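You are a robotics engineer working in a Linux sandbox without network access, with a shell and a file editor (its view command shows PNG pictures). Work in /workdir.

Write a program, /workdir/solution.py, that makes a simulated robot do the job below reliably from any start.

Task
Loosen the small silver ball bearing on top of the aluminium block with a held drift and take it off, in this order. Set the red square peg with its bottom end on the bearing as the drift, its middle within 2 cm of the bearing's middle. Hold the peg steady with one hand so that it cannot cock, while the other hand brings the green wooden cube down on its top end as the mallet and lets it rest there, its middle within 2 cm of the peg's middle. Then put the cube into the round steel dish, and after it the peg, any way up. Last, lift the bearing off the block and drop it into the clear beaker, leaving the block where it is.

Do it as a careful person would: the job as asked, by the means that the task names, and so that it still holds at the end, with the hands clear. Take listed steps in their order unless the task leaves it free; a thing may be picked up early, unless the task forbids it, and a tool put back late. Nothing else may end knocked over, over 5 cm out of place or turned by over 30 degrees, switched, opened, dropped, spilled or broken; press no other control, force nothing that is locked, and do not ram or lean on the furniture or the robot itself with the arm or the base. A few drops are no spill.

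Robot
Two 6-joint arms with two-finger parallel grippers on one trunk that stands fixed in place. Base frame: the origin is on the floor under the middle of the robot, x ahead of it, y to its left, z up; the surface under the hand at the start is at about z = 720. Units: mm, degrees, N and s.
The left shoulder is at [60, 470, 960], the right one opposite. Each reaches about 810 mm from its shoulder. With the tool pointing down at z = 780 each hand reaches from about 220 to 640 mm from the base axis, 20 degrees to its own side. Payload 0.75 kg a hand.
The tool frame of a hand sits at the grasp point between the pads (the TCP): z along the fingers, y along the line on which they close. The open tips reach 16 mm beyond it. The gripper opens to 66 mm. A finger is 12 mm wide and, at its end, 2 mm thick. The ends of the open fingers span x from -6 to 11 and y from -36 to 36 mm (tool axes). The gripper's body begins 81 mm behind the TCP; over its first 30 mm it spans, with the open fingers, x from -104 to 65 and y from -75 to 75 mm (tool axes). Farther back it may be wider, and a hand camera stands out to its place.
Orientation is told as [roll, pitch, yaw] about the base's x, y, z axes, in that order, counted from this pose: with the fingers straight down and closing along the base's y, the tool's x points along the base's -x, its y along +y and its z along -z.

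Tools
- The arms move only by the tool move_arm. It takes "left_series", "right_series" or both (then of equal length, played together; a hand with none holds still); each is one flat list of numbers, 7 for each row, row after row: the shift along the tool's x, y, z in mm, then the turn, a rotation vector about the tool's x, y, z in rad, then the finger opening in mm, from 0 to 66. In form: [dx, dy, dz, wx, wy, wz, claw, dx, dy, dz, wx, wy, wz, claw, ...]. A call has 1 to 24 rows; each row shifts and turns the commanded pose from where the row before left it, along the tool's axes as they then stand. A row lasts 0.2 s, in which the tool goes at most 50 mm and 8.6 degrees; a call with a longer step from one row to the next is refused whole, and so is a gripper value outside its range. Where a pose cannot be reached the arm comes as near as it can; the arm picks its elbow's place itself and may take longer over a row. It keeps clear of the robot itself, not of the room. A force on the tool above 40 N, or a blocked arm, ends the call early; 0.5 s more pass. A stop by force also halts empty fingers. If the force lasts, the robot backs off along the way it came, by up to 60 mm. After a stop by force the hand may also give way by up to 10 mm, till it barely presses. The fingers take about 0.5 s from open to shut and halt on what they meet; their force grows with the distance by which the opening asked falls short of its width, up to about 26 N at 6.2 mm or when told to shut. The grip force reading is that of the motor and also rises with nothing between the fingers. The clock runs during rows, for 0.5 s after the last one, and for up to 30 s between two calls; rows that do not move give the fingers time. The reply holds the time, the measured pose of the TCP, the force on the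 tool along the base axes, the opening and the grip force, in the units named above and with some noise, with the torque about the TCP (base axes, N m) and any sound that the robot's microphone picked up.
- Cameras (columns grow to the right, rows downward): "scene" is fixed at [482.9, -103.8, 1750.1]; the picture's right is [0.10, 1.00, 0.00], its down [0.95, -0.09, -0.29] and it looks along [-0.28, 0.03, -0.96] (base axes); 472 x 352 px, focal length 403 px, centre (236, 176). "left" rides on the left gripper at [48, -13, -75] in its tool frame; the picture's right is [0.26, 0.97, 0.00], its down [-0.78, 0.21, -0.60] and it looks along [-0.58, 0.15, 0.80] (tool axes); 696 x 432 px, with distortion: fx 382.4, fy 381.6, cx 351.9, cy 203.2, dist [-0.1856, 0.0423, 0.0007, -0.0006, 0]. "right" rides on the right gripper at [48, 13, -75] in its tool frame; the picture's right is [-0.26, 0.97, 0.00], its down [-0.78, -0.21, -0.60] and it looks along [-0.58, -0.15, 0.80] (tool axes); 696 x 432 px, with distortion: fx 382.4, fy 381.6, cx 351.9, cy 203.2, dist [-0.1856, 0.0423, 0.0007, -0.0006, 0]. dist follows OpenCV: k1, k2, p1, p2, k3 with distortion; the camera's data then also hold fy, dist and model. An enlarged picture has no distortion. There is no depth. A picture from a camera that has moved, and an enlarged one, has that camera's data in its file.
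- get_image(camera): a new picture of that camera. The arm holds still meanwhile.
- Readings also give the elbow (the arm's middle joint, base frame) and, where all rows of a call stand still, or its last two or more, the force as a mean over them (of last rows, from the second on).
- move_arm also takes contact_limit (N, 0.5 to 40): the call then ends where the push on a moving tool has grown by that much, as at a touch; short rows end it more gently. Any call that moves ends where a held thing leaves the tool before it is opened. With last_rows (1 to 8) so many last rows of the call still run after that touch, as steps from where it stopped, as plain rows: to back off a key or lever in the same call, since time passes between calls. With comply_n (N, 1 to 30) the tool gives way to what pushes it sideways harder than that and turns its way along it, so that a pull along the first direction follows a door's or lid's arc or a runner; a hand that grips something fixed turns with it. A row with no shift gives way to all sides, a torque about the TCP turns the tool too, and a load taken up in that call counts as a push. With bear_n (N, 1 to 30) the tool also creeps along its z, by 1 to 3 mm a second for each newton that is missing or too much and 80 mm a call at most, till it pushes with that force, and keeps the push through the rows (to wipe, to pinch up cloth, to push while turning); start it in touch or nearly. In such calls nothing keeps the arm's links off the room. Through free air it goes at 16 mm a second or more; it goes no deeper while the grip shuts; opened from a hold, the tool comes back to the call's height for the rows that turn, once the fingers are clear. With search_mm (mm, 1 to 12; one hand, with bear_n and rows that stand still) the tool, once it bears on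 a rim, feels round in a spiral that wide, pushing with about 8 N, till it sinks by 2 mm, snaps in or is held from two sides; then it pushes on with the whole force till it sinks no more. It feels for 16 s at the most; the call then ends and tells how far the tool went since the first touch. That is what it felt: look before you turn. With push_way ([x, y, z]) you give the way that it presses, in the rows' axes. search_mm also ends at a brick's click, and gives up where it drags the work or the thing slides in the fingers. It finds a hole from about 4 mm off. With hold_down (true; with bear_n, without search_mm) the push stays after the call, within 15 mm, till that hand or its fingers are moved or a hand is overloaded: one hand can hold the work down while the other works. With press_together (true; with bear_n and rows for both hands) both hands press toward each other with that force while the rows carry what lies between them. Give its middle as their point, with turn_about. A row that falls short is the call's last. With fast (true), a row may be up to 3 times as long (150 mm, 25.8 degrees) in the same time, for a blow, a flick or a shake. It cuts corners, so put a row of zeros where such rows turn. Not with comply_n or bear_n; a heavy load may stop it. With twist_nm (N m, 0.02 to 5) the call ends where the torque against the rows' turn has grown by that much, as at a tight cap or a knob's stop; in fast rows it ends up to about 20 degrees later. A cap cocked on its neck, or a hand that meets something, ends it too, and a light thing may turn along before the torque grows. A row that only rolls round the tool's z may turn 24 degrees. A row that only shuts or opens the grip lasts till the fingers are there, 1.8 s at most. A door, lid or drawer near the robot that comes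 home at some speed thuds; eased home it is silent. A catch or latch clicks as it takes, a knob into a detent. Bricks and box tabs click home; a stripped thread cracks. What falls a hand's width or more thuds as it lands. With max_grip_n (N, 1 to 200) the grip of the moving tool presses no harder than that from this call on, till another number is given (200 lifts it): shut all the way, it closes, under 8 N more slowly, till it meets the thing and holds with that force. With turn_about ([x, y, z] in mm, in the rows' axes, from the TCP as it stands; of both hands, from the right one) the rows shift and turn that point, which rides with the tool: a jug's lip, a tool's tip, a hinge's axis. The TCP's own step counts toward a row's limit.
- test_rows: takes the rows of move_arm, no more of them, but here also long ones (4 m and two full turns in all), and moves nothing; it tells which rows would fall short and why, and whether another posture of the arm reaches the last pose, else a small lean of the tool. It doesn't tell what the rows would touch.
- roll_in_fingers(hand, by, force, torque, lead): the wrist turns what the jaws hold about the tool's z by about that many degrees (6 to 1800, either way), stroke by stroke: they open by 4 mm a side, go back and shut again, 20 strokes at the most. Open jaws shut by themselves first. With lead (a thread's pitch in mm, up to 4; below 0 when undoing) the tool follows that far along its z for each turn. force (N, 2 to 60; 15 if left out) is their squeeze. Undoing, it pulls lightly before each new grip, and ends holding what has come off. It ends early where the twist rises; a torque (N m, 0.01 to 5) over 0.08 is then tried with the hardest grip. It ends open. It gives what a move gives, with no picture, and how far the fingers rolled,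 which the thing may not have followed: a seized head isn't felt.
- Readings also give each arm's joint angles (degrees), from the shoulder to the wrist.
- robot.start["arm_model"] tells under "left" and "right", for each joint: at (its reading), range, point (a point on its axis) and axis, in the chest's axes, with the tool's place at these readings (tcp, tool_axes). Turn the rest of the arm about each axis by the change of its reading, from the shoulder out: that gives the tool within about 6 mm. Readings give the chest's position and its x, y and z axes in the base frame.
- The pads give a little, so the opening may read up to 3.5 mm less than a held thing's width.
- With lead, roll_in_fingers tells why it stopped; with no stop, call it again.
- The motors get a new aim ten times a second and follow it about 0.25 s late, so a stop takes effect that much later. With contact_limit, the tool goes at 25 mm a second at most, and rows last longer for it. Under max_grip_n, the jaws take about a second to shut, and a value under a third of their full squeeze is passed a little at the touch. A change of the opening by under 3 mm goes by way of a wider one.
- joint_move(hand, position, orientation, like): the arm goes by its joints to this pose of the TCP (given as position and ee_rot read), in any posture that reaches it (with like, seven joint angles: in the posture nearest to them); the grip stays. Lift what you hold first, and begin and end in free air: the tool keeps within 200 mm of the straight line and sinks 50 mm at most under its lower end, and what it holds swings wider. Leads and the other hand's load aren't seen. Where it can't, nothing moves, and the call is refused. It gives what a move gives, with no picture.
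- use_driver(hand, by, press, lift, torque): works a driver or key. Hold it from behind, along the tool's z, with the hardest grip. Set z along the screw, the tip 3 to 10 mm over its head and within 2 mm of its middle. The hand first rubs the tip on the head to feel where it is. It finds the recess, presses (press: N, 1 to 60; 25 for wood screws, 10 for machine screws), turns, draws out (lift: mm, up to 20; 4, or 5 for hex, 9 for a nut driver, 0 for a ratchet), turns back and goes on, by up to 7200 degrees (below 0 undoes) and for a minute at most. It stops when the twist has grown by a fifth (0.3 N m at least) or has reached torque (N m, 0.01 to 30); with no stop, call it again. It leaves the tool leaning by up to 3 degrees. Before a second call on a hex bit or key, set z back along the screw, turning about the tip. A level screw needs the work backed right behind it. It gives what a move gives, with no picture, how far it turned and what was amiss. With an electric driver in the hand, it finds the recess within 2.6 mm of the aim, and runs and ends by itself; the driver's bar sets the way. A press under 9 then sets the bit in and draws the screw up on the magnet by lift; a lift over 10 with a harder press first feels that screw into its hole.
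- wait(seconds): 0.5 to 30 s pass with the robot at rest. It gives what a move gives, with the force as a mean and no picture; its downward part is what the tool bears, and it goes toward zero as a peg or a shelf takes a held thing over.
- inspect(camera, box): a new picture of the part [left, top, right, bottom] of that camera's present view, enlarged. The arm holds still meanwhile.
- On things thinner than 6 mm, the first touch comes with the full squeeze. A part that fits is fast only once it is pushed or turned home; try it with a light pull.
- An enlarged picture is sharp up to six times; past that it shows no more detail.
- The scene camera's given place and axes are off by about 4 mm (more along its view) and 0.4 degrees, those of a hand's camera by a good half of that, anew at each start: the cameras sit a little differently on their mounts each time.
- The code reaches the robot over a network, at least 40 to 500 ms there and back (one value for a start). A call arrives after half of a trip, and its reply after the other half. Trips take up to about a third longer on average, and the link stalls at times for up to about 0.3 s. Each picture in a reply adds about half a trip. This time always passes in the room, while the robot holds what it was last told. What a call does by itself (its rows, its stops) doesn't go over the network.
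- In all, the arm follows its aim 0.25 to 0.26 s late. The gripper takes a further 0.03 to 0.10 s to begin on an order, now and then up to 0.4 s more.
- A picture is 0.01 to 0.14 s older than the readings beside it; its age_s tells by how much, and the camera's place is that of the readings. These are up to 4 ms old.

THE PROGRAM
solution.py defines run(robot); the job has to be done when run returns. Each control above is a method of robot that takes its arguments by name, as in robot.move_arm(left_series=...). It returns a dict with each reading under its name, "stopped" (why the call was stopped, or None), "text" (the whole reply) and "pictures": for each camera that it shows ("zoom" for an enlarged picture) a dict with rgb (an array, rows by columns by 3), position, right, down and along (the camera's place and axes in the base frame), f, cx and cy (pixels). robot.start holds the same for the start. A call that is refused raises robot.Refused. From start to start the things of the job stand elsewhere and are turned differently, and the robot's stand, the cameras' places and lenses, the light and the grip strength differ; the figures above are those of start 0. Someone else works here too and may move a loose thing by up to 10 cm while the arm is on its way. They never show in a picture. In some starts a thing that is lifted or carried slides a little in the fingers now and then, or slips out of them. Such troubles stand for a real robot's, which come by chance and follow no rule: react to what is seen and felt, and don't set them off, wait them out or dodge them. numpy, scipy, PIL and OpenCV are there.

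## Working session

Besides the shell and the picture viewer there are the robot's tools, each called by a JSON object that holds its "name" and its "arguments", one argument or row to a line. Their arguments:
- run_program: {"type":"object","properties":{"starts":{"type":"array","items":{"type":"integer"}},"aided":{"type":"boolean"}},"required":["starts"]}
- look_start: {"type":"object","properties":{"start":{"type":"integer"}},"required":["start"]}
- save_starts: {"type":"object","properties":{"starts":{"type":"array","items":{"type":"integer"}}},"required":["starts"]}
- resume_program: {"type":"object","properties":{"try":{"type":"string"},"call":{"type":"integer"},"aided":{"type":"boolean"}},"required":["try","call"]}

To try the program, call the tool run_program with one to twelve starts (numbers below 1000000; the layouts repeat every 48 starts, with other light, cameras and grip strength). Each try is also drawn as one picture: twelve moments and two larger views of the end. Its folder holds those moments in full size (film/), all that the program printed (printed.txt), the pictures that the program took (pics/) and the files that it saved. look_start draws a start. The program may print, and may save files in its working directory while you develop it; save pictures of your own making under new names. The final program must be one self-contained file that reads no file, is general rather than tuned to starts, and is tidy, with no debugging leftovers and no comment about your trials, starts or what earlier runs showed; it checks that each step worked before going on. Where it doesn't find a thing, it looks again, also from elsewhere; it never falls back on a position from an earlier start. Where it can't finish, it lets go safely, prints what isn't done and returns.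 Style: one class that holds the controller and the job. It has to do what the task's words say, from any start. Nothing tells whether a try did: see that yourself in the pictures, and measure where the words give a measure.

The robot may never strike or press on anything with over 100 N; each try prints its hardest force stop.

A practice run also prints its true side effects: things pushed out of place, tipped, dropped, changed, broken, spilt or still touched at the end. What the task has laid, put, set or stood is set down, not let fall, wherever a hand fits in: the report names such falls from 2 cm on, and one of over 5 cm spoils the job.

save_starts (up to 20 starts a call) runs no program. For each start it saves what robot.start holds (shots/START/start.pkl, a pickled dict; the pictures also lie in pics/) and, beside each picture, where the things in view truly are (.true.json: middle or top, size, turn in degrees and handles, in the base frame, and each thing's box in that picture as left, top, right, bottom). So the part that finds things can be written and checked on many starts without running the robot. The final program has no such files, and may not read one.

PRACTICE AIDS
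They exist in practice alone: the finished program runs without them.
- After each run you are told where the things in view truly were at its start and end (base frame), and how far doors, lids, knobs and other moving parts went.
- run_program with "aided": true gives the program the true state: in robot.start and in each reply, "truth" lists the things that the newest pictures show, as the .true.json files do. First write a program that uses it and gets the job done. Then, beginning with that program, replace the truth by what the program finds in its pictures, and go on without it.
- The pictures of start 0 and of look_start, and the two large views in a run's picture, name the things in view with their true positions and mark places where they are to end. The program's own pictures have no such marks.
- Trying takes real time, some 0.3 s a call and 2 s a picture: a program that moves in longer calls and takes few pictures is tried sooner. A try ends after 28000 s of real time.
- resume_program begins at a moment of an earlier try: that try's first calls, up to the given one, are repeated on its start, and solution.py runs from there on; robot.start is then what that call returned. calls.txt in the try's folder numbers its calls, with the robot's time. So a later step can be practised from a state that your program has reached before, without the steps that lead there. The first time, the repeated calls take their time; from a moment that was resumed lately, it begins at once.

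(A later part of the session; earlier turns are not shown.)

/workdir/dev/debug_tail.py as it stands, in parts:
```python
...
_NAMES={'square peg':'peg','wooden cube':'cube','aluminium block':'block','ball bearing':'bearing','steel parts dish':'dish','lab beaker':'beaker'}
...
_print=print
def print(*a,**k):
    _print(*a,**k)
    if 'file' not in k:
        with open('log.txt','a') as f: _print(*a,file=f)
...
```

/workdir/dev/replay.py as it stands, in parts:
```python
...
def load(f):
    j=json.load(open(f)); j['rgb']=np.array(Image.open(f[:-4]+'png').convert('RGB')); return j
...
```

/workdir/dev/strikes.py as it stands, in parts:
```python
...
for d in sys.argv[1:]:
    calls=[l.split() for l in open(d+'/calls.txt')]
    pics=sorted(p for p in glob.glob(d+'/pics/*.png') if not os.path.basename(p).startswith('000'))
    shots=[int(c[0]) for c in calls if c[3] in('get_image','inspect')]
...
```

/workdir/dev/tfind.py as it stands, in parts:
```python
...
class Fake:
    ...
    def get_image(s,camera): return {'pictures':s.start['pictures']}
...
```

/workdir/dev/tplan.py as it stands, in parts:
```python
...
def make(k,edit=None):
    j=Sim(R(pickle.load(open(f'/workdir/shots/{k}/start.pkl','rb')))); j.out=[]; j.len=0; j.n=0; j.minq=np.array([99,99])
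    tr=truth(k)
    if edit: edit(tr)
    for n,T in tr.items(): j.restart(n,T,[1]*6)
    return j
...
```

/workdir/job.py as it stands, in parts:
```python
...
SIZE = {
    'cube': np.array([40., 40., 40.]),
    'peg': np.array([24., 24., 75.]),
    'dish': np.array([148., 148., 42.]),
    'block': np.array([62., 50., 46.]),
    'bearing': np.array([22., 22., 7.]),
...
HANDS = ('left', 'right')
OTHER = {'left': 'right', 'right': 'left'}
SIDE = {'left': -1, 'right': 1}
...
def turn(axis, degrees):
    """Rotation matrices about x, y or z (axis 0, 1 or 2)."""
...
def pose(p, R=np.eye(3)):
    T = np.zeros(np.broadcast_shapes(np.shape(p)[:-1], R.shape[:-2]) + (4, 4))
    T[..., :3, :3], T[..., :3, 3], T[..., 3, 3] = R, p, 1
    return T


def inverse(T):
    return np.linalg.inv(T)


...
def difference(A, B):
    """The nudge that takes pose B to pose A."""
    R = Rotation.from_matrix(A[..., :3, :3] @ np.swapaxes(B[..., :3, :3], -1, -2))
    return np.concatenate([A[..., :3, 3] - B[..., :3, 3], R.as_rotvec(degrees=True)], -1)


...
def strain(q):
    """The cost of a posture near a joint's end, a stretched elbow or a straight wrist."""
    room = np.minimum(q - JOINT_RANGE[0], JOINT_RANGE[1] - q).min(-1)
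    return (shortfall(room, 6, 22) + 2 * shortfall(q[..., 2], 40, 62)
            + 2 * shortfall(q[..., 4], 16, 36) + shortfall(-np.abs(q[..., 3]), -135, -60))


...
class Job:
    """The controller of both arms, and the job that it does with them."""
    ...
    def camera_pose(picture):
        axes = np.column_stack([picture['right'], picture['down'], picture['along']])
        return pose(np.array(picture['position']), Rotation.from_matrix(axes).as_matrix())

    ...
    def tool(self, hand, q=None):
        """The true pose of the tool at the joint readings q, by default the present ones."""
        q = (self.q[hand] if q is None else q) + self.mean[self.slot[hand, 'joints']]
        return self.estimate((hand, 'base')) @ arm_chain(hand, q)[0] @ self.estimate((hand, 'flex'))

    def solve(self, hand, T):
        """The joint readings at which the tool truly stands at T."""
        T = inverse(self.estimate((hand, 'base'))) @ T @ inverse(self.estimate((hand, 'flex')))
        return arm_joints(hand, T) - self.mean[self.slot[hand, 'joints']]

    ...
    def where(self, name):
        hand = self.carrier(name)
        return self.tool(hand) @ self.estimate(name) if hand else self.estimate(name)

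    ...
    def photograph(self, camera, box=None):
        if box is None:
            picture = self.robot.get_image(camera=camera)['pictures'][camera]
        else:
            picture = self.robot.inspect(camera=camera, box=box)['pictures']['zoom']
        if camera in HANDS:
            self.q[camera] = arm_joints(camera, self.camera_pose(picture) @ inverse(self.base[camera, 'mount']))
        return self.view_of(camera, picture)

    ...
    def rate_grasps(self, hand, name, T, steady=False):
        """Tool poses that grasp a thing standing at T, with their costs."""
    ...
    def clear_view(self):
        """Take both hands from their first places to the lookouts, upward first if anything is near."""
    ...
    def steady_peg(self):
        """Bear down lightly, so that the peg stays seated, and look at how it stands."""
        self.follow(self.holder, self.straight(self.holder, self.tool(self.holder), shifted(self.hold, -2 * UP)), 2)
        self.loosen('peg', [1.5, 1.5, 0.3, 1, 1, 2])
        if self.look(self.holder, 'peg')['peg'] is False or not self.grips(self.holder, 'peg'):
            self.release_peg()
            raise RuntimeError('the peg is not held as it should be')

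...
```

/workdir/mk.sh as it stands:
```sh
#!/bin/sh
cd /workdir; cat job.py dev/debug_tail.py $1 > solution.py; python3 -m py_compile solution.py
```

```bash
cd /workdir && cat dev/creep.py; cat dev/debug_tail.py; cat dev/tplan.py; cat dev/lag3.py | head -60
```

```text
import sys,pickle,json,glob; sys.path[:0]=['/workdir','/workdir/dev']
from job import *
np.set_printoptions(precision=1,suppress=True,linewidth=200)
d=sys.argv[1]; S=pickle.load(open(d+'/states.pkl','rb'))
for n in sorted(S):
    s=S[n]
    if s['camera']=='scene' or not int(sys.argv[2])<=n<=int(sys.argv[3]): continue
    f=glob.glob(f'{d}/pics/{n:03d}_*.json')
    if not f: continue
    j=json.load(open(f[0])); h=s['camera']
    C=Job.camera_pose(j); E=arm_chain(h,s['q'][h])[0]@s['base'][h,'mount']
    print(n,h,'pic-read',difference(C,E),'L',arm_chain('left',s['q']['left'])[0][:3,3],s['q']['left'],'peg',s['truth'].get('peg',{}).get('centre'))


# ======================================================= development wrapper
import time as _time, pickle as _pickle, traceback as _tb, copy as _copy
np.set_printoptions(precision=1, suppress=True, linewidth=200)
_NAMES={'square peg':'peg','wooden cube':'cube','aluminium block':'block','ball bearing':'bearing','steel parts dish':'dish','lab beaker':'beaker'}
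LIMIT=450
class _Spy:
    def __init__(s,r): s._r=r; s.n=0; s.t=0; s.truth={}; s.start=r.start; s.Refused=r.Refused
    def __getattr__(s,k):
        f=getattr(s._r,k)
        def g(**kw):
            s.n+=1
            if s.n>LIMIT: raise KeyboardInterrupt('call limit')
            r=f(**kw); s.t=r.get('time_s',s.t); s.last=r
            if r.get('pictures'): s.truth={_NAMES[t['name']]:t for t in r.get('truth',[]) if t['name'] in _NAMES}
            if r.get('stopped'): print('   STOP',k,r['stopped'],r['text'][:300].replace('\n',' | '))
            return r
        return g
class Debug(Job):
    def __init__(s,robot):
        super().__init__(_Spy(robot)); s.states={}; s.notes=[]; s.canvas=None
    def p(s,*a):
        with open('log.txt','a') as f: print(f'[{s.robot.n} {s.robot.t:.0f}s]',*a,file=f)
    def photograph(s,camera,box=None):
        v=super().photograph(camera,box); v.n=s.robot.n; v.canvas=v.rgb.copy(); s.view=v
        s.states[v.n]=_copy.deepcopy({k:getattr(s,k) for k in('q','width','load','holder','base','mean','cov','opening')}); s.states[v.n]['camera']=camera; s.states[v.n]['truth']=s.robot.truth
        return v
    def match(s,view,name,guesses,spread):
        f=super().match(view,name,guesses,spread); s.fit=f; return f
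    def recognise(s,view,name,play=np.zeros(6),strict=False):
        s.fit=None; r=super().recognise(view,name,play,strict); f=s.fit
        if r is not None: s.notes.append(f"{name[:4]}{'' if r else '!'}"+(f" {f.quality:.2f}/{f.surprise:.0f}" if f else ''))
        if f and hasattr(view,'canvas'):
            for p in f.edges.pixels: cv2.circle(view.canvas,(int(p[0]*16),int(p[1]*16)),18,(0,255,255) if r else (255,0,255),-1,cv2.LINE_AA,4)
        return r
    def errs(s):
        o=''
        for n,t in s.robot.truth.items():
            if n in s.base and n in('peg','cube','bearing'): o+=f" {n[:2]}{(s.where(n)[:3,3]-t['centre']).round().astype(int)}"+(f"t{t['tilt']}" if t.get('tilt') else '')
        return o
    def look(s,hand,aim=None):
        s.notes=[]; r=super().look(hand,aim); s.p('look',hand[0],aim or '','|',', '.join(s.notes),'|',s.errs(), ('grip '+str(s.estimate(s.load[hand])[:3,3])+str(Rotation.from_matrix(s.estimate(s.load[hand])[:3,:3]).as_euler('zxy',degrees=True)[2:])) if s.load[hand] else '')
        im=s.view.canvas; cv2.putText(im,f'{s.view.n} {hand[0]} {aim or ""}',(5,425),0,.8,(255,255,0),2); cv2.imwrite(f'look_{s.view.n:03d}.jpg',im[...,::-1]); return r
    def work(s):
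        try: super().work()
        except (ValueError,LookupError): s.p(_tb.format_exc()); raise
    def glance(s):
        s.notes=[]
        try: super().glance()
        finally:
            if '!' in ''.join(s.notes): s.p('glance',', '.join(s.notes))
    def find(s,camera,name):
        s.ex=[]; r=super().find(camera,name); s.p('find',camera,name,r and s.where(name)[:3,3],s.ex); return r
    def share(s,a,b):
        floor = np.concatenate([ring_outline(radius, -40, 4 * radius, PLAIN)[0] for radius in range(3, 31, 3)])
        floor = apply(inverse(s.eye('scene')) @ s.where('beaker'), floor)
        d=np.abs(colours(a,floor,3)-colours(b,floor,3)).max(1); return f'{np.mean(d>.08):.3f} med {np.median(d):.3f}'
    def beaker_floor(s):
        v=super().beaker_floor()
        if s.empty_beaker: s.p('beaker change',s.share(v,s.empty_beaker))
        return v
    def examine(s,camera,name,point):
        f=super().examine(camera,name,point); s.ex.append(round(float(f.quality),2) if f else 0); return f
    def reach(s,hand,T,within=1.2):
        n=s.robot.n; super().reach(hand,T,within); d=difference(s.tool(hand),T)
        if s.robot.n-n>2 or abs(d[2])>2: s.p('  reach',s.robot.n-n,d[:3])
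    def lower(s,hand,T):
        n=s.robot.n
        try: super().lower(hand,T)
        finally: s.p('  lower',s.robot.n-n,difference(s.tool(hand),T),s.robot.last.get(hand+'_ft_force'))
    def grasp(s,hand,name,T):
        s.p('GRASP',hand,name,T[:3,3],f'tilt {np.degrees(np.arctan2(-T[2,0],-T[2,2])):.0f} q',s.solve(hand,T).round())
        super().grasp(hand,name,T); s.p('  width',s.width[hand],'force',s.robot.last[hand+'_grasp_force'])
    def put(s,hand,target):
        s.p('PUT',hand,s.load[hand],target); n=s.load[hand]; super().put(hand,target)
        if target in SIZE: s.p('  off',s.where(n)[:3,3]-s.where(target)[:3,3],{k:(t['centre'],t.get('tilt')) for k,t in s.robot.truth.items() if k in(n,target)})
_print=print
def print(*a,**k):
    _print(*a,**k)
    if 'file' not in k:
        with open('log.txt','a') as f: _print(*a,file=f)
def run(robot):
    j=Debug(robot); t0=_time.process_time()
    try: j.run()
    except (Exception,KeyboardInterrupt) as e: j.p(_tb.format_exc()); print('CRASH',repr(e)[:150])
    j.p('cpu',round(_time.process_time()-t0),'offsets',j.mean[j.slot['left','joints']],j.mean[j.slot['right','joints']])
    _pickle.dump(j.states,open('states.pkl','wb'))
import sys,pickle,time; sys.path[:0]=['/workdir','/workdir/dev']
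import numpy as np
from job import *
from fit0 import truth
np.set_printoptions(precision=0,suppress=True,linewidth=200)
class R:
    Refused=KeyError
    def __init__(s,st): s.start=st
    def wait(s,seconds): return None
class Sim(Job):
    def read(s,r):
        if r: super().read(r)
    def swing(s,h,q): s.q[h]=q
    def follow(s,h,path,pace,start=None):
        s.q[h]=path[-1].copy(); s.len+=np.linalg.norm(np.diff(s.tool(h,path)[:,:3,3],axis=0),axis=1).sum(); s.n+=1
        s.minq=np.minimum(s.minq,[path[:,2].min(),path[:,4].min()]); return np.zeros(6)
    def lower(s,h,T): s.q[h]=s.solve(h,T)
    def set_fingers(s,h,o):
        s.opening[h]=o[-1]; s.width[h]=o[-1]
        if o[-1]==0: s.width[h]=SIZE[s.cur][0]-1
    def look(s,h,aim=None): return dict.fromkeys(SIZE,True)
    def glance(s): pass
    def steady_peg(s): pass
    def still_there(s,*a): return True
    def survey(s): pass
    def beaker_floor(s): return 1
    def swing(s,h,q):
        assert np.isfinite(q).all(); s.q[h]=q
    def desc(s,h,touch):
        T=s.tool(h); t=np.degrees(np.arctan2(-T[2,0],-T[2,2])); q=s.q[h]
        return f"{h[0]}{t:.0f}/{s.clearance(h,q[None],*s.burden(h),touch=touch)[0]:.0f}/{strain(q):.1f}"
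    def grasp(s,h,name,T):
        s.cur=name; super().grasp(h,name,T); s.width[h],w=s.roomy_opening(h,name,T),s.width[h]
        s.out.append(name[:2]+':'+s.desc(h,(name,'table')+(('block',) if name=='bearing' else ()))); s.width[h]=w
    def detach(s,h,target):
        s.out.append('>'+target[:3]+':'+s.desc(h,(target,'block','table') if target not in WALL else ('table',))+(f' d{815-s.where("bearing")[2,3]:.0f}' if target=='beaker' else '')); super().detach(h,target)
def make(k,edit=None):
    j=Sim(R(pickle.load(open(f'/workdir/shots/{k}/start.pkl','rb')))); j.out=[]; j.len=0; j.n=0; j.minq=np.array([99,99])
    tr=truth(k)
    if edit: edit(tr)
    for n,T in tr.items(): j.restart(n,T,[1]*6)
    return j
if __name__=='__main__':
  for k in eval(sys.argv[1]):
    j=make(k); t0=time.time()
    import io,contextlib; b=io.StringIO()
    with contextlib.redirect_stdout(b): j.run()
    e=b.getvalue().replace('The job is done.','').replace('\n',' ')
    print(k,' '.join(j.out),f'{j.len/1000:.1f}m {j.n} {time.time()-t0:.0f}s',j.minq,e,flush=True)
import sys,glob; sys.path.insert(0,'/workdir/dev')
from core import *
np.set_printoptions(precision=2,suppress=True,linewidth=200)
O=[]
for f in sorted(glob.glob(f'runs/{sys.argv[1]}_*/out.pkl')):
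    o=pickle.load(open(f,'rb')); O+=o
    for h in('left','right'):
        e=np.array([d['err'] for d in o if d['h']==h and d['step']==5]); print(f,h,e.mean(0),e.std(0),np.abs(e).max(0))
for d in O[:24]: print(d['d'],d['q1']-d['q0'],'->',d['q']-d['q1'],d['err'])
for j in range(6):
  for sg in(-1,1):
    S=[d for d in O if d['step']==5 and sg*(d['q1']-d['q0'])[j]>.25]
    lv=np.array([levers(d['h'],d['q']) for d in S]); y=np.array([(d['q']-d['qc'])[j] for d in S])
    A=np.c_[np.ones(len(S)),lv[:,:3] if j==1 else lv[:,1:3] if j==2 else lv[:,2:3] if j==4 else np.zeros((len(S),0))]
    c=np.linalg.lstsq(A,y,rcond=None)[0]; print(j,sg,len(S),c,(y-A@c).std().round(3),np.mean([(d['q']-d['q1'])[j] for d in S]).round(2))
```

```bash
cd /workdir && cat > dev/holdz.py <<'EOF'
import sys,glob,os,json,numpy as np
sys.path.insert(0,'/workdir')
from job import *
for d in sys.argv[1:]:
    calls=[l.split() for l in open(d+'/calls.txt')]
    pics=sorted(p for p in glob.glob(d+'/pics/*.png') if not os.path.basename(p).startswith('000'))
    shots=[int(c[0]) for c in calls if c[3] in('get_image','inspect')]
    if len(shots)!=len(pics): print(d,'mismatch'); continue
    waits=[(int(c[0]),float(c[1])-float(calls[int(c[0])-2][1])) for c in calls if c[3]=='wait']
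    n=[w for w,dt in waits if w<len(calls) and calls[w][3]=='get_image' and dt>1.9][-1]
    i=shots.index(n+1); mallet='right' if 'right' in pics[i] else 'left'; holder=OTHER[mallet]
    mount=pose([48,13*SIDE[holder],-75],np.array([[-.26*SIDE[holder],.97,0],[-.78,-.21*SIDE[holder],-.6],[-.58,-.15*SIDE[holder],.8]]).T)
    def tcp(p):
        return (Job.camera_pose(json.load(open(p[:-3]+'json')))@inverse(mount))[:3,3]
    before=[(s,p) for s,p in zip(shots[:i],pics[:i]) if holder in os.path.basename(p)][-3:]
    after=[(s,p) for s,p in zip(shots[i:],pics[i:]) if holder in os.path.basename(p)][:1]
    ref=tcp(before[-1][1])
    print(d[5:],holder[0],n,' '.join(f'{s}:{np.round(tcp(p)-ref,1)}' for s,p in before+after),np.round(ref))
EOF
python3 dev/holdz.py runs/026_* runs/027_* runs/028_* runs/029_*
```

```text
026_start221 l 100 67:[-0.5  1.2 -0.9] 70:[-0.3  1.   0.2] 73:[0. 0. 0.] 132:[1.3 1.2 1.5] [415. -45. 805.]
026_start222 l 90 53:[-8.7 41.2 20.7] 57:[0.2 0.2 0.3] 60:[0. 0. 0.] 122:[0.1 0.2 1.4] [475. -36. 813.]
026_start223 l 92 61:[ 0.6  1.  -0.3] 64:[ 0.5  0.9 -0.2] 76:[0. 0. 0.] 125:[-0.3 -0.3  2.3] [415. -41. 804.]
026_start224 l 120 87:[ 4.9 39.8 28.7] 89:[-0.1  1.2 -0.3] 92:[0. 0. 0.] 152:[ 0.1 -0.1  1.8] [478.  12. 809.]
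026_start225 l 137 70:[-0.3 -0.   0. ] 73:[ 1.2 -1.  -0.3] 106:[0. 0. 0.] 172:[0.3 0.1 0.9] [522.  58. 807.]
026_start226 l 94 59:[ 6.6 43.2 24.8] 61:[-0.7  1.   0.1] 64:[0. 0. 0.] 127:[-1.4 -0.  -0.6] [495.  21. 819.]
026_start227 l 168 137:[-8.8 42.  26.1] 139:[-1.2  0.6 -0.4] 142:[0. 0. 0.] 198:[1.3 0.2 2.2] [471. -88. 806.]
026_start228 l 89 54:[-3.2 39.1 26. ] 58:[-1.7  1.5 -2.6] 61:[0. 0. 0.] 121:[0.1 0.8 0.3] [416. -43. 807.]
026_start229 l 90 54:[ 4.2 40.6 29.9] 58:[-2.3  1.9 -0.9] 61:[0. 0. 0.] 120:[0.2 0.1 2. ] [460.   2. 792.]
026_start230 l 88 57:[12.4 37.4 30.6] 59:[-1.1  0.9  0.6] 62:[0. 0. 0.] 123:[-1.  -0.4  2.9] [421. -42. 796.]
026_start231 l 165 130:[ 6.2 38.2 28.6] 133:[-0.1  0.2  0.2] 136:[0. 0. 0.] 195:[-0.4  0.1  1.2] [470.  12. 803.]
026_start232 l 103 64:[-5.9 42.3 24.9] 67:[-3.1  1.6 -0.7] 70:[0. 0. 0.] 138:[-0.2  1.4  0.8] [467.   5. 799.]
027_start10847 l 118 54:[-1.3  1.8  0. ] 57:[0.8 0.2 0.1] 85:[0. 0. 0.] 153:[-0.5 -0.2  0.2] [423. -34. 802.]
027_start12000 l 94 60:[-0.4 40.1 26. ] 62:[-0.6  1.8 -0.8] 65:[0. 0. 0.] 128:[-0.8 -0.4  2.2] [422. -89. 810.]
027_start13201 l 89 56:[ 6.1 41.7 25.4] 58:[-1.7  0.8  0.3] 61:[0. 0. 0.] 121:[-0.2  0.5  0.6] [469.   8. 803.]
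027_start14402 l 92 59:[2.6 0.9 0.1] 62:[4.2 0.4 0.1] 76:[0. 0. 0.] 126:[-3.1 -1.2  0.6] [414. -40. 804.]
027_start15603 l 106 59:[-0.8  0.1 -1.2] 62:[-0.4 -0.3 -0.7] 77:[0. 0. 0.] 137:[ 0.1 -0.4  2.5] [476. -82. 807.]
027_start16804 l 90 55:[-1.9 39.9 28. ] 57:[-1.   0.8 -0.2] 60:[0. 0. 0.] 124:[-0.8 -0.   0.6] [417. -40. 806.]
027_start4841 l 90 55:[ 0.1 45.1 22.6] 57:[-1.5  1.9 -0.9] 60:[0. 0. 0.] 122:[-0.1 -0.4  2.5] [463. -92. 798.]
027_start5322 l 92 62:[-0.9 40.2 27.3] 64:[-2.1  1.2 -1. ] 67:[0. 0. 0.] 124:[-0.1  0.7  0.7] [419. -43. 807.]
027_start6043 l 123 69:[-1.9 -2.   0.3] 72:[-0.1 -1.9 -0.1] 107:[0. 0. 0.] 155:[ 1.   0.9 -0.8] [483.  17. 811.]
027_start7244 l 99 61:[-1.9 -0.7  1.4] 64:[-0.3 -1.   0. ] 82:[0. 0. 0.] 128:[-0.   1.2  0.6] [480.  14. 812.]
027_start8445 l 88 58:[-1.8  0.8  0.4] 61:[-0.7  0.3 -0.5] 73:[0. 0. 0.] 119:[-0.8  1.3  0. ] [425. -37. 810.]
027_start9646 l 114 56:[-1.4  0.  -0.8] 59:[-0.3 -0.6 -0.8] 83:[0. 0. 0.] 143:[ 1.  -0.2  0.6] [407. -42. 794.]
028_start245 l 142 86:[-34.6  24.4  22.5] 89:[-0.6  0.1  0.3] 92:[0. 0. 0.] 191:[0.8 0.4 1.4] [400. -32. 792.]
028_start246 l 144 82:[-2.5  0.7 -0.3] 85:[-1.6 -0.2  0.1] 127:[0. 0. 0.] 195:[-1.   0.3  1. ] [430.   8. 814.]
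028_start247 l 148 114:[13.3 37.4 27.6] 116:[-1.5  1.1 -0.3] 119:[0. 0. 0.] 184:[-0.4  1.4  1.3] [361. -44. 797.]
028_start248 l 111 57:[-43.2  15.2  15.2] 59:[0.1 0.8 0.4] 62:[0. 0. 0.] 179:[-0.7 -1.   0.1] [371. -36. 809.]
029_start24005 l 85 54:[-36.2  23.1  26.7] 56:[-0.1  2.6 -1.9] 59:[0. 0. 0.] 120:[ 0.7  1.4 -0.4] [400. -35. 791.]
029_start24006 l 86 54:[-0.9 38.4 26.6] 56:[-1.   0.7 -0.3] 59:[0. 0. 0.] 121:[ 0.6 -0.1  2.3] [429.  11. 814.]
029_start24007 l 117 86:[-0.4 -0.3  0.4] 89:[ 0.  -0.2 -0.4] 101:[0. 0. 0.] 149:[-0.1  0.2  0.8] [361. -42. 795.]
029_start24008 l 96 64:[-43.5  14.2  17.4] 66:[ 0.2 -0.3  0.5] 69:[0. 0. 0.] 127:[-0.7 -0.9  2.2] [371. -30. 807.]
029_start24009 l 89 57:[-1.   0.4 -0. ] 60:[-0.3 -0.1 -0. ] 74:[0. 0. 0.] 120:[-0.1  1.1 -0.9] [432. -35. 815.]
029_start24010 l 90 56:[-10.   41.3  25.1] 58:[-2.5 -0.  -1. ] 61:[0. 0. 0.] 125:[-0.3  0.1  1. ] [475. -36. 804.]
029_start24011 l 91 60:[-1.9  0.9 -1.8] 62:[-1.3  0.7 -1.5] 65:[0. 0. 0.] 122:[-0.6 -0.7  2.5] [475. -42. 814.]
029_start24012 l 89 56:[13.3 37.5 31.2] 60:[-1.4  1.1  0.5] 63:[0. 0. 0.] 120:[-0.1  0.3  2.9] [418. -44. 800.]
029_start24013 l 116 60:[-0.7  0.9 -0.5] 63:[ 0.2 -0.2 -0.6] 85:[0. 0. 0.] 146:[ 0.3 -0.5  2.7] [479.  14. 812.]
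029_start24014 l 86 54:[ 6.5 38.1 26.5] 56:[-0.7  0.  -0. ] 59:[0. 0. 0.] 118:[0.5 0.3 1.9] [478.  12. 810.]
029_start24015 l 112 78:[-37.6  14.4  30.6] 80:[-0.5  0.3  0.1] 83:[0. 0. 0.] 143:[0.7 0.1 2.5] [419. -41. 806.]
029_start24016 l 97 60:[ 0.5 -2.1 -0.7] 63:[ 0.8 -1.4  0.3] 80:[0. 0. 0.] 132:[ 0.9 -0.6  3.8] [421.  12. 796.]
```

```bash
cd /workdir && cat > dev/hold_tail.py <<'EOF'

_Base=Debug
class Debug(_Base):
    def state(s,tag):
        if not s.holder: return
        r=s.robot._r.get_image(camera='scene'); tr={_NAMES[t['name']]:t for t in r.get('truth',[]) if t['name'] in _NAMES}
        r2=s.robot._r.get_image(camera=s.holder); tr.update({_NAMES[t['name']]:t for t in r2.get('truth',[]) if t['name'] in _NAMES})
        d=difference(s.tool(s.holder),s.hold)
        with open('hold.txt','a') as f:
            _print(f'{s.robot.t:.0f}s {tag}',d,{k:(t['centre'],t.get('tilt'),t.get('foot_top_z')) for k,t in tr.items() if k in('peg','bearing') or (k=='cube' and t['centre'][2]>800)},file=f)
    def read(s,reply):
        super().read(reply)
        if getattr(s,'holder',None):
            if getattr(s,'h0',None) is None or s.h0[0] is not s.hold: s.h0=(s.hold,np.array(reply[s.holder+'_position']))
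            with open('hold.txt','a') as f: _print(f'   {s.robot.t:.0f}s',np.array(reply[s.holder+'_position'])-s.h0[1],reply[s.holder+'_ft_force'],file=f)
    def steady_peg(s):
        s.state('before steady'); super().steady_peg(); s.state('after steady')
    def let_go(s,h,target):
        if target=='peg': s.state('mallet down')
        super().let_go(h,target)
    def strike(s):
        super().strike(); s.state('STRUCK')
    def open_fingers(s,h,o):
        last=s.struck and h!=s.mallet and not s.load[h]
        if last: s.holder,k=h,s.holder; s.state('before opening'); s.holder=k
        super().open_fingers(h,o)
        if last:
            s.holder,k=h,s.holder; s.state('after opening'); s.holder=k
            if STOP: raise KeyboardInterrupt('enough')
STOP=True
EOF
./mk.sh dev/hold_tail.py
```

```text
(no output)
```

{"name": "run_program", "arguments": {
  "starts": [24011,24012,24016,24009],
  "aided": true
}}

```text
start 24011: the program ran to its end; ended at 288 s after 138 calls; force stops 0; side effects: none; picture: runs/031_start24011/film.png
truly, at the start (base frame, mm): square peg middle [545.0, 82.0, 757.0], turned 135.0 degrees; ball bearing middle [470.0, -50.0, 769.0], turned -90.0 degrees; wooden cube middle [549.0, -220.0, 740.0], turned -132.0 degrees; steel parts dish middle [364.0, -296.0, 741.0], turned 40.0 degrees; lab beaker middle [447.0, 184.0, 767.0], turned -6.0 degrees; aluminium block middle [470.0, -50.0, 743.0], turned -90.0 degrees
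truly, at the end (base frame, mm): square peg middle [471.0, -53.0, 810.0], turned 141.0 degrees; ball bearing middle [470.0, -50.0, 769.0], turned -90.0 degrees; wooden cube middle [352.0, -273.0, 754.0], turned 30.0 degrees; steel parts dish middle [364.0, -296.0, 741.0], turned 40.0 degrees; lab beaker middle [447.0, 184.0, 767.0], turned -6.0 degrees; aluminium block middle [470.0, -50.0, 743.0], turned -90.0 degrees; computer mouse middle [770.0, -140.0, 739.0], turned -98.0 degrees; keyboard middle [750.0, 190.0, 733.0], turned -87.0 degrees
CRASH KeyboardInterrupt('enough')

start 24012: the program ran to its end; ended at 292 s after 140 calls; force stops 0; side effects: none; picture: runs/031_start24012/film.png
truly, at the start (base frame, mm): square peg middle [436.0, 161.0, 757.0], turned -42.0 degrees; ball bearing middle [420.0, -50.0, 769.0], turned -90.0 degrees; wooden cube middle [445.0, -196.0, 740.0], turned 46.0 degrees; steel parts dish middle [295.0, -171.0, 741.0], turned -82.0 degrees; lab beaker middle [306.0, 46.0, 767.0], turned 141.0 degrees; aluminium block middle [420.0, -50.0, 743.0], turned -90.0 degrees
truly, at the end (base frame, mm): square peg middle [423.0, -51.0, 810.0], turned 70.0 degrees; ball bearing middle [420.0, -50.0, 769.0], turned -90.0 degrees; wooden cube middle [317.0, -159.0, 754.0], turned 30.0 degrees; steel parts dish middle [295.0, -171.0, 741.0], turned -82.0 degrees; lab beaker middle [306.0, 46.0, 767.0], turned 141.0 degrees; aluminium block middle [420.0, -50.0, 743.0], turned -90.0 degrees; computer mouse middle [720.0, -140.0, 739.0], turned -98.0 degrees; keyboard middle [700.0, 190.0, 733.0], turned -87.0 degrees
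CRASH KeyboardInterrupt('enough')

start 24016: the program ran to its end; ended at 305 s after 140 calls; force stops 0; side effects: none; picture: runs/031_start24016/film.png
truly, at the start (base frame, mm): square peg middle [461.0, 189.0, 757.0], turned -127.0 degrees; ball bearing middle [420.0, 0.0, 769.0], turned -90.0 degrees; wooden cube middle [342.0, -149.0, 740.0], turned 157.0 degrees; steel parts dish middle [271.0, -278.0, 741.0], turned 90.0 degrees; lab beaker middle [318.0, 202.0, 767.0], turned -101.0 degrees; aluminium block middle [420.0, 0.0, 743.0], turned -90.0 degrees
truly, at the end (base frame, mm): square peg middle [423.0, -1.0, 810.0], turned -20.0 degrees; ball bearing middle [420.0, 0.0, 769.0], turned -90.0 degrees; wooden cube middle [250.0, -265.0, 754.0], turned 150.0 degrees; steel parts dish middle [271.0, -278.0, 741.0], turned 90.0 degrees; lab beaker middle [318.0, 202.0, 767.0], turned -101.0 degrees; aluminium block middle [420.0, 0.0, 743.0], turned -90.0 degrees; computer mouse middle [720.0, -90.0, 739.0], turned -98.0 degrees; keyboard middle [700.0, 240.0, 733.0], turned -87.0 degrees
CRASH KeyboardInterrupt('enough')

start 24009: the program ran to its end; ended at 248 s after 135 calls; force stops 0; side effects: none; picture: runs/031_start24009/film.png
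truly, at the start (base frame, mm): square peg middle [493.0, 209.0, 757.0], turned 29.0 degrees; ball bearing middle [420.0, -50.0, 769.0], turned -90.0 degrees; wooden cube middle [479.0, -346.0, 740.0], turned -108.0 degrees; steel parts dish middle [260.0, -84.0, 741.0], turned 95.0 degrees; lab beaker middle [341.0, 96.0, 767.0], turned 86.0 degrees; aluminium block middle [420.0, -50.0, 743.0], turned -90.0 degrees
truly, at the end (base frame, mm): square peg middle [419.0, -51.0, 810.0], turned -20.0 degrees; ball bearing middle [420.0, -50.0, 769.0], turned -90.0 degrees; wooden cube middle [281.0, -71.0, 754.0], turned -150.0 degrees; steel parts dish middle [260.0, -84.0, 741.0], turned 95.0 degrees; lab beaker middle [341.0, 96.0, 767.0], turned 86.0 degrees; aluminium block middle [420.0, -50.0, 743.0], turned -90.0 degrees; computer mouse middle [720.0, -140.0, 739.0], turned -98.0 degrees; keyboard middle [700.0, 190.0, 733.0], turned -87.0 degrees
CRASH KeyboardInterrupt('enough')
```

```bash
cd /workdir && cp job.py solution.py; for s in 24011 24016; do echo == $s; awk '/^[0-9]/ || NR%3==0' runs/031_start$s/hold.txt | cut -c1-230; done; for s in 24012 24009; do echo == $s; grep '^[0-9]' runs/031_start$s/hold.txt | cut -c1-230; done
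```

```text
== 24011
126s before steady [0. 0. 0. 0. 0. 0.] {'peg': ([471.0, -52.0, 811.0], 0, [773.0, 848.0]), 'bearing': ([470.0, -51.0, 769.0], 0, [766.0, 773.0])}
129s after steady [-0.3 -0.5  0.1 -0.5  0.   0.1] {'peg': ([471.0, -53.0, 811.0], 0, [773.0, 848.0]), 'bearing': ([470.0, -51.0, 769.0], 0, [766.0, 773.0])}
   144s [-0.3 -0.3  0.3] [-0.1, -0.6, -0.4]
   156s [-0.3 -0.4  0.5] [0.1, -1.5, -0.4]
   173s [-0.1 -0.5  0.8] [0.3, -0.3, -1.0]
   184s [-0.1 -0.5  0.9] [-0.3, -0.9, 0.1]
   191s [-0.1 -0.6  0.9] [1.1, 0.1, 0.0]
   198s [0.  0.3 0.1] [-0.2, 0.5, -0.2]
200s mallet down [-0.8 -1.7 -0.2 -0.4  0.2  0. ] {'peg': ([471.0, -53.0, 810.0], 0, [773.0, 848.0]), 'bearing': ([470.0, -51.0, 769.0], 0, [766.0, 773.0]), 'cube': ([470.0, -52.0, 868.0], 1, [848.0, 889.0])}
   209s [-0.1  0.1  0.2] [1.4, -0.1, 0.3]
216s STRUCK [-0.1 -2.2  0.7 -0.5  0.1  0.1] {'peg': ([471.0, -53.0, 811.0], 0, [773.0, 848.0]), 'bearing': ([470.0, -51.0, 769.0], 0, [766.0, 773.0]), 'cube': ([470.0, -52.0, 868.0], 0, [848.0, 888.0])}
   229s [-0.4 -0.3  0.2] [0.2, 0.9, -0.4]
   238s [-0.4 -0.4  0.4] [-0.3, -0.2, 0.0]
   253s [-0.6 -0.7  0.8] [1.1, -0.4, 0.0]
   260s [-0.6 -0.7  0.9] [-0.3, 0.0, -0.3]
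   267s [-0.6 -0.7  1. ] [-0.3, 0.0, -1.4]
   277s [-0.6 -0.8  1. ] [-0.3, -0.9, 0.2]
283s before opening [-1.1 -2.9  0.8 -0.5 -0.  -0.1] {'peg': ([471.0, -54.0, 812.0], 0, [774.0, 849.0]), 'bearing': ([470.0, -51.0, 769.0], 0, [766.0, 773.0])}
287s after opening [-1.5 -3.   0.2 -0.3  0.1 -0.2] {'peg': ([471.0, -53.0, 810.0], 0, [773.0, 848.0]), 'bearing': ([470.0, -50.0, 769.0], 0, [766.0, 773.0])}
== 24016
138s before steady [0. 0. 0. 0. 0. 0.] {'peg': ([423.0, -1.0, 810.0], 0, [773.0, 848.0]), 'bearing': ([420.0, 0.0, 769.0], 0, [766.0, 773.0])}
142s after steady [ 0.2 -0.1 -0.1 -0.2  0.1  0. ] {'peg': ([423.0, -2.0, 810.0], 0, [773.0, 848.0]), 'bearing': ([420.0, 0.0, 769.0], 0, [766.0, 773.0])}
   156s [-0.8  0.7  0.1] [3.6, -3.2, 0.4]
   166s [-0.9  0.8  0.3] [1.4, -1.2, 0.2]
   182s [-0.8  0.8  0.8] [1.0, -0.6, -1.0]
   192s [-0.6  0.9  1.1] [0.2, -0.7, -0.9]
   199s [-0.6  1.   1.1] [0.8, -0.7, -1.0]
204s mallet down [-0.9  1.1 -0.6  0.  -0.1  0.1] {'peg': ([423.0, -1.0, 811.0], 0, [773.0, 848.0]), 'bearing': ([420.0, 0.0, 769.0], 0, [766.0, 773.0]), 'cube': ([423.0, 0.0, 871.0], 2, [850.0, 891.0])}
   220s [-0.5  1.5  0.7] [0.1, -0.5, 0.0]
220s STRUCK [-1.7 -0.   0.6 -0.1 -0.1 -0. ] {'peg': ([423.0, -1.0, 811.0], 0, [773.0, 849.0]), 'bearing': ([420.0, 0.0, 769.0], 0, [766.0, 773.0]), 'cube': ([424.0, 0.0, 869.0], 0, [848.0, 889.0])}
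   230s [-0.5  1.4  0.8] [0.1, 0.0, -0.2]
   239s [-0.5  1.4  0.8] [0.5, 0.2, 0.3]
   253s [-0.5  1.1  1.3] [-0.4, -0.3, 0.1]
   269s [-0.4  1.   1.5] [0.6, -0.1, -0.1]
   276s [-0.3  0.9  1.6] [0.8, 0.0, -0.1]
   283s [-0.3  0.9  1.6] [-0.4, -0.4, -0.3]
   292s [-0.3  0.8  1.7] [0.4, -0.2, 0.1]
300s before opening [-1.6 -0.3  0.8 -0.2 -0.2 -0. ] {'peg': ([423.0, -1.0, 812.0], 0, [774.0, 850.0]), 'bearing': ([420.0, 0.0, 769.0], 0, [766.0, 773.0])}
304s after opening [-1.9 -0.3  1.3 -0.2 -0.2 -0.2] {'peg': ([423.0, -1.0, 810.0], 0, [773.0, 848.0]), 'bearing': ([420.0, 0.0, 769.0], 0, [766.0, 773.0])}
== 24012
141s before steady [0. 0. 0. 0. 0. 0.] {'peg': ([421.0, -51.0, 811.0], 0, [773.0, 848.0]), 'bearing': ([420.0, -50.0, 769.0], 0, [766.0, 773.0])}
144s after steady [ 0.7 -0.6 -0.2 -0.5  0.1  0.3] {'peg': ([422.0, -52.0, 810.0], 0, [773.0, 848.0]), 'bearing': ([420.0, -50.0, 769.0], 0, [766.0, 773.0])}
191s mallet down [ 0.1 -0.  -0.4 -0.1 -0.2  0.1] {'peg': ([423.0, -50.0, 811.0], 0, [773.0, 848.0]), 'bearing': ([420.0, -50.0, 769.0], 0, [766.0, 773.0]), 'cube': ([422.0, -50.0, 868.0], 0, [848.0, 888.0])}
207s STRUCK [-0.3 -0.1 -0.4 -0.1 -0.2  0.1] {'peg': ([423.0, -51.0, 811.0], 0, [773.0, 848.0]), 'bearing': ([420.0, -50.0, 769.0], 0, [766.0, 773.0]), 'cube': ([422.0, -51.0, 868.0], 0, [848.0, 888.0])}
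287s before opening [-0.7 -0.3  0.6 -0.2 -0.3  0. ] {'peg': ([423.0, -51.0, 811.0], 0, [774.0, 849.0]), 'bearing': ([420.0, -50.0, 769.0], 0, [766.0, 773.0])}
291s after opening [-0.5 -0.3  0.7 -0.1 -0.4 -0. ] {'peg': ([423.0, -51.0, 810.0], 0, [773.0, 848.0]), 'bearing': ([420.0, -50.0, 769.0], 0, [766.0, 773.0])}
== 24009
119s before steady [0. 0. 0. 0. 0. 0.] {'peg': ([419.0, -51.0, 811.0], 0, [774.0, 849.0]), 'bearing': ([420.0, -50.0, 769.0], 0, [766.0, 773.0])}
121s after steady [ 1.4  0.2 -0.3 -0.1  0.   0.2] {'peg': ([420.0, -52.0, 810.0], 0, [773.0, 848.0]), 'bearing': ([420.0, -50.0, 769.0], 0, [766.0, 773.0])}
142s before steady [ 2.3 -0.3  0.7 -0.1 -0.4 -0.1] {'peg': ([421.0, -51.0, 812.0], 0, [774.0, 849.0]), 'bearing': ([420.0, -50.0, 769.0], 0, [766.0, 773.0])}
144s after steady [ 0.5  1.1 -0.2 -0.3 -0.3 -0.1] {'peg': ([418.0, -51.0, 811.0], 1, [773.0, 848.0]), 'bearing': ([420.0, -50.0, 769.0], 0, [766.0, 773.0])}
168s mallet down [ 0.1  0.  -0.6 -0.1 -0.1  0.2] {'peg': ([419.0, -50.0, 811.0], 1, [773.0, 848.0]), 'bearing': ([420.0, -50.0, 769.0], 0, [766.0, 773.0]), 'cube': ([420.0, -49.0, 868.0], 1, [848.0, 888.0])}
178s STRUCK [ 0.3 -0.1  0.5 -0.1 -0.2  0.2] {'peg': ([419.0, -51.0, 811.0], 0, [773.0, 848.0]), 'bearing': ([420.0, -50.0, 769.0], 0, [766.0, 773.0]), 'cube': ([419.0, -50.0, 868.0], 0, [848.0, 888.0])}
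244s before opening [ 0.5 -0.5  1.2 -0.1 -0.3  0.2] {'peg': ([419.0, -51.0, 812.0], 1, [774.0, 850.0]), 'bearing': ([420.0, -50.0, 769.0], 0, [766.0, 773.0])}
248s after opening [ 0.5 -0.5  1.2 -0.1 -0.3  0.2] {'peg': ([419.0, -51.0, 810.0], 0, [773.0, 848.0]), 'bearing': ([420.0, -50.0, 769.0], 0, [766.0, 773.0])}
```

```bash
cd /workdir && sed -i 's/shifted(self.hold, -2 \* UP)), 2)/shifted(self.hold, -8 * UP)), 2)/' job.py && grep -n "self.hold, -8" job.py && ./mk.sh dev/hold_tail.py
export OMP_NUM_THREADS=1 OPENBLAS_NUM_THREADS=1; cd dev; cat treach.py; cat tlie.py; cat > tfar.py <<'EOF'
from tplan import *
def edit(tr):
    tr['peg']=pose(np.array([542.,-107,732]),turn(2,YAW)@turn(1,90))
    tr['cube']=pose(np.array([353.,-274,754]),turn(2,-60))
for YAW in (-158,-68):
    j=make(11,edit); j.clear_view(); j.struck=True; j.mallet='right'
    for h in HANDS:
        t,c=j.rate_grasps(h,'peg',j.where('peg')); q=j.solve(h,t)
        print(YAW,h,np.isfinite(c).sum(),np.isfinite(strain(q)).sum(),np.nanmax(np.append(q[:,2],0)))
print({n:j.where(n)[:3,3] for n in SIZE})
EOF
python3 tfar.py
```

```text
1553:        self.follow(self.holder, self.straight(self.holder, self.tool(self.holder), shifted(self.hold, -8 * UP)), 2)
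from tplan import *
name=sys.argv[1]
P=np.array([truth(k)[name][:2,3] for k in range(48)]); print(name,P.min(0),P.max(0))
j=make(5); j.clear_view(); j.mallet='right'
for n in('dish','beaker','block','bearing','cube','peg'):
    if n!=name: j.restart(n,shifted(j.where(n),[0,0,-1000]),[1]*6)
for y in (range(-450,1,75) if name=='cube' else range(-100,376,75)):
    row=[]
    for x in range(240,721,40):
        ok=0
        for yaw in (0,22,45,67):
            T=pose([x,y,740 if name=='cube' else 757.5],turn(2,yaw)); j.restart(name,T,[1]*6)
            ok+=any(np.isfinite(j.rate_grasps(h,name,T)[1].min()) for h in HANDS)
        near=np.linalg.norm(P-[x,y],axis=1).min()<100
        row.append(f"{ok}{'*' if near else ' '}")
    print(f'{y:5d}',' '.join(row))
print('     ',' '.join(f'{x//10}' for x in range(240,721,40)))
from tplan import *
import job
np.set_printoptions(precision=1)
class Stop(Exception): pass
class S2(Sim):
    mode=None
    def goals(s,name,target):
        P,c=super().goals(name,target)
        if (name,target)==('peg','dish') and s.mode is not None:
            lie=np.abs(P[:,2,2])<.5
            if s.mode=='up': return P[~lie],c[~lie]
            P,c=P[lie],c[lie]-.5
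            return np.concatenate([P@pose(np.zeros(3),turn(2,a)) for a in(0,90,180,270)]),np.tile(c,4)
        return P,c
for k in eval(sys.argv[1]):
    j=make(k); j.__class__=S2; j.mallet='right'; j.struck=True
    for h in HANDS: j.q[h]=j.solve(h,lookout(h))
    b=j.where('bearing')[:3,3]; j.restart('peg',pose(b+[0,0,41],turn(2,17*k)),[1]*6)
    j.restart('cube',pose(b+[0,0,98.5],turn(2,17*k)),[1]*6)
    try: j.transfer('cube','dish')
    except RuntimeError as e: print(k,e); continue
    o=f'{k} '
    for mode in('up','lie'):
        j.mode=mode; t0=time.time(); ch=j.choose_grasp('peg','dish',HANDS)
        if not ch: o+=f'| {mode} none'; continue
        h,T=ch; tools,costs=j.rate_grasps(h,'peg',j.where('peg')); c1=costs[np.argmin(sum(apart(tools,T)))]
        grip=inverse(T)@j.where('peg'); tl,c=j.rate_goals(h,'peg',grip,'dish',j.goals('peg','dish')); G=tl[c.argmin()]
        tilt=lambda T:np.degrees(np.arctan2(-T[2,0],-T[2,2]))
        room=j.clearance(h,j.solve(h,G[None]),36,('peg',grip),('table',))[0]
        o+=f'| {mode} {h[0]} {c1:.1f}+{c.min():.1f} tilt {tilt(T):.0f}>{tilt(G):.0f} room {room:.0f} {time.time()-t0:.0f}s '
    print(o,flush=True)
-158 left 0 0 0.0
-158 right 54 73 102.78991937540941
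-68 left 0 0 50.62504322420738
-68 right 0 0 41.61789446950334
{'cube': array([ 353., -274.,  754.]), 'peg': array([ 542., -107.,  732.]), 'dish': array([ 364., -296.,  741.]), 'block': array([470., -50., 743.]), 'bearing': array([470., -50., 770.]), 'beaker': array([447., 184., 768.])}
```

{"name": "run_program", "arguments": {
  "starts": [24011,24012,24016,24009,24013,24008],
  "aided": true
}}

```text
start 24011: the program ran to its end; ended at 275 s after 136 calls; force stops 0; side effects: none; picture: runs/032_start24011/film.png
truly, at the start (base frame, mm): square peg middle [545.0, 82.0, 757.0], turned 135.0 degrees; ball bearing middle [470.0, -50.0, 769.0], turned -90.0 degrees; wooden cube middle [549.0, -220.0, 740.0], turned -132.0 degrees; steel parts dish middle [364.0, -296.0, 741.0], turned 40.0 degrees; lab beaker middle [447.0, 184.0, 767.0], turned -6.0 degrees; aluminium block middle [470.0, -50.0, 743.0], turned -90.0 degrees
truly, at the end (base frame, mm): square peg middle [473.0, -55.0, 810.0], turned 150.0 degrees; ball bearing middle [471.0, -51.0, 769.0], turned -90.0 degrees; wooden cube middle [350.0, -275.0, 754.0], turned -60.0 degrees; steel parts dish middle [364.0, -296.0, 741.0], turned 40.0 degrees; lab beaker middle [447.0, 184.0, 767.0], turned -6.0 degrees; aluminium block middle [470.0, -50.0, 743.0], turned -90.0 degrees; computer mouse middle [770.0, -140.0, 739.0], turned -98.0 degrees; keyboard middle [750.0, 190.0, 733.0], turned -87.0 degrees
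CRASH KeyboardInterrupt('enough')

start 24012: the program ran to its end; ended at 291 s after 138 calls; force stops 0; side effects: none; picture: runs/032_start24012/film.png
truly, at the start (base frame, mm): square peg middle [436.0, 161.0, 757.0], turned -42.0 degrees; ball bearing middle [420.0, -50.0, 769.0], turned -90.0 degrees; wooden cube middle [445.0, -196.0, 740.0], turned 46.0 degrees; steel parts dish middle [295.0, -171.0, 741.0], turned -82.0 degrees; lab beaker middle [306.0, 46.0, 767.0], turned 141.0 degrees; aluminium block middle [420.0, -50.0, 743.0], turned -90.0 degrees
truly, at the end (base frame, mm): square peg middle [423.0, -51.0, 810.0], turned 69.0 degrees; ball bearing middle [421.0, -50.0, 769.0], turned -90.0 degrees; wooden cube middle [316.0, -184.0, 754.0], turned -30.0 degrees; steel parts dish middle [295.0, -171.0, 741.0], turned -82.0 degrees; lab beaker middle [306.0, 46.0, 767.0], turned 141.0 degrees; aluminium block middle [420.0, -50.0, 743.0], turned -90.0 degrees; computer mouse middle [720.0, -140.0, 739.0], turned -98.0 degrees; keyboard middle [700.0, 190.0, 733.0], turned -87.0 degrees
CRASH KeyboardInterrupt('enough')

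start 24016: the program ran to its end; ended at 315 s after 141 calls; force stops 0; side effects: none; picture: runs/032_start24016/film.png
truly, at the start (base frame, mm): square peg middle [461.0, 189.0, 757.0], turned -127.0 degrees; ball bearing middle [420.0, 0.0, 769.0], turned -90.0 degrees; wooden cube middle [342.0, -149.0, 740.0], turned 157.0 degrees; steel parts dish middle [271.0, -278.0, 741.0], turned 90.0 degrees; lab beaker middle [318.0, 202.0, 767.0], turned -101.0 degrees; aluminium block middle [420.0, 0.0, 743.0], turned -90.0 degrees
truly, at the end (base frame, mm): square peg middle [421.0, -3.0, 810.0], turned -21.0 degrees; ball bearing middle [420.0, -1.0, 769.0], turned -90.0 degrees; wooden cube middle [249.0, -264.0, 754.0], turned 150.0 degrees; steel parts dish middle [271.0, -278.0, 741.0], turned 90.0 degrees; lab beaker middle [318.0, 202.0, 767.0], turned -101.0 degrees; aluminium block middle [420.0, 0.0, 743.0], turned -90.0 degrees; computer mouse middle [720.0, -90.0, 739.0], turned -98.0 degrees; keyboard middle [700.0, 240.0, 733.0], turned -87.0 degrees
CRASH KeyboardInterrupt('enough')

start 24009: the program ran to its end; ended at 301 s after 159 calls; force stops 0; side effects: none; picture: runs/032_start24009/film.png
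truly, at the start (base frame, mm): square peg middle [493.0, 209.0, 757.0], turned 29.0 degrees; ball bearing middle [420.0, -50.0, 769.0], turned -90.0 degrees; wooden cube middle [479.0, -346.0, 740.0], turned -108.0 degrees; steel parts dish middle [260.0, -84.0, 741.0], turned 95.0 degrees; lab beaker middle [341.0, 96.0, 767.0], turned 86.0 degrees; aluminium block middle [420.0, -50.0, 743.0], turned -90.0 degrees
truly, at the end (base frame, mm): square peg middle [423.0, -53.0, 810.0], turned -20.0 degrees; ball bearing middle [421.0, -50.0, 769.0], turned -90.0 degrees; wooden cube middle [283.0, -70.0, 754.0], turned -150.0 degrees; steel parts dish middle [260.0, -84.0, 741.0], turned 95.0 degrees; lab beaker middle [341.0, 96.0, 767.0], turned 86.0 degrees; aluminium block middle [420.0, -50.0, 743.0], turned -90.0 degrees; computer mouse middle [720.0, -140.0, 739.0], turned -98.0 degrees; keyboard middle [700.0, 190.0, 733.0], turned -87.0 degrees
Setback: the cube has been moved.
CRASH KeyboardInterrupt('enough')

start 24013: the program ran to its end; ended at 262 s after 136 calls; force stops 0; side effects: none; picture: runs/032_start24013/film.png
truly, at the start (base frame, mm): square peg middle [454.0, 120.0, 757.0], turned 125.0 degrees; ball bearing middle [470.0, 0.0, 769.0], turned -90.0 degrees; wooden cube middle [493.0, -191.0, 740.0], turned -123.0 degrees; steel parts dish middle [304.0, -217.0, 741.0], turned 133.0 degrees; lab beaker middle [310.0, 132.0, 767.0], turned 165.0 degrees; aluminium block middle [470.0, 0.0, 743.0], turned -90.0 degrees
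truly, at the end (base frame, mm): square peg middle [472.0, -3.0, 810.0], turned 21.0 degrees; ball bearing middle [471.0, 0.0, 769.0], turned -90.0 degrees; wooden cube middle [292.0, -196.0, 754.0], turned 30.0 degrees; steel parts dish middle [304.0, -217.0, 741.0], turned 133.0 degrees; lab beaker middle [310.0, 132.0, 767.0], turned 165.0 degrees; aluminium block middle [470.0, 0.0, 743.0], turned -90.0 degrees; computer mouse middle [770.0, -90.0, 739.0], turned -98.0 degrees; keyboard middle [750.0, 240.0, 733.0], turned -87.0 degrees
CRASH KeyboardInterrupt('enough')

start 24008: the program ran to its end; ended at 249 s after 125 calls; force stops 0; side effects: none; picture: runs/032_start24008/film.png
truly, at the start (base frame, mm): square peg middle [417.0, 28.0, 757.0], turned -51.0 degrees; ball bearing middle [370.0, -50.0, 769.0], turned -90.0 degrees; wooden cube middle [499.0, -169.0, 740.0], turned -87.0 degrees; steel parts dish middle [286.0, -264.0, 741.0], turned 94.0 degrees; lab beaker middle [391.0, 145.0, 767.0], turned -63.0 degrees; aluminium block middle [370.0, -50.0, 743.0], turned -90.0 degrees; keyboard middle [650.0, 190.0, 733.0], turned -87.0 degrees; computer mouse middle [670.0, -140.0, 739.0], turned -98.0 degrees
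truly, at the end (base frame, mm): square peg middle [371.0, -52.0, 810.0], turned -109.0 degrees; ball bearing middle [370.0, -51.0, 769.0], turned -90.0 degrees; wooden cube middle [266.0, -249.0, 754.0], turned -30.0 degrees; steel parts dish middle [286.0, -264.0, 741.0], turned 94.0 degrees; lab beaker middle [391.0, 145.0, 767.0], turned -63.0 degrees; aluminium block middle [370.0, -50.0, 743.0], turned -90.0 degrees; computer mouse middle [670.0, -140.0, 739.0], turned -98.0 degrees; keyboard middle [650.0, 190.0, 733.0], turned -87.0 degrees
CRASH KeyboardInterrupt('enough')
```

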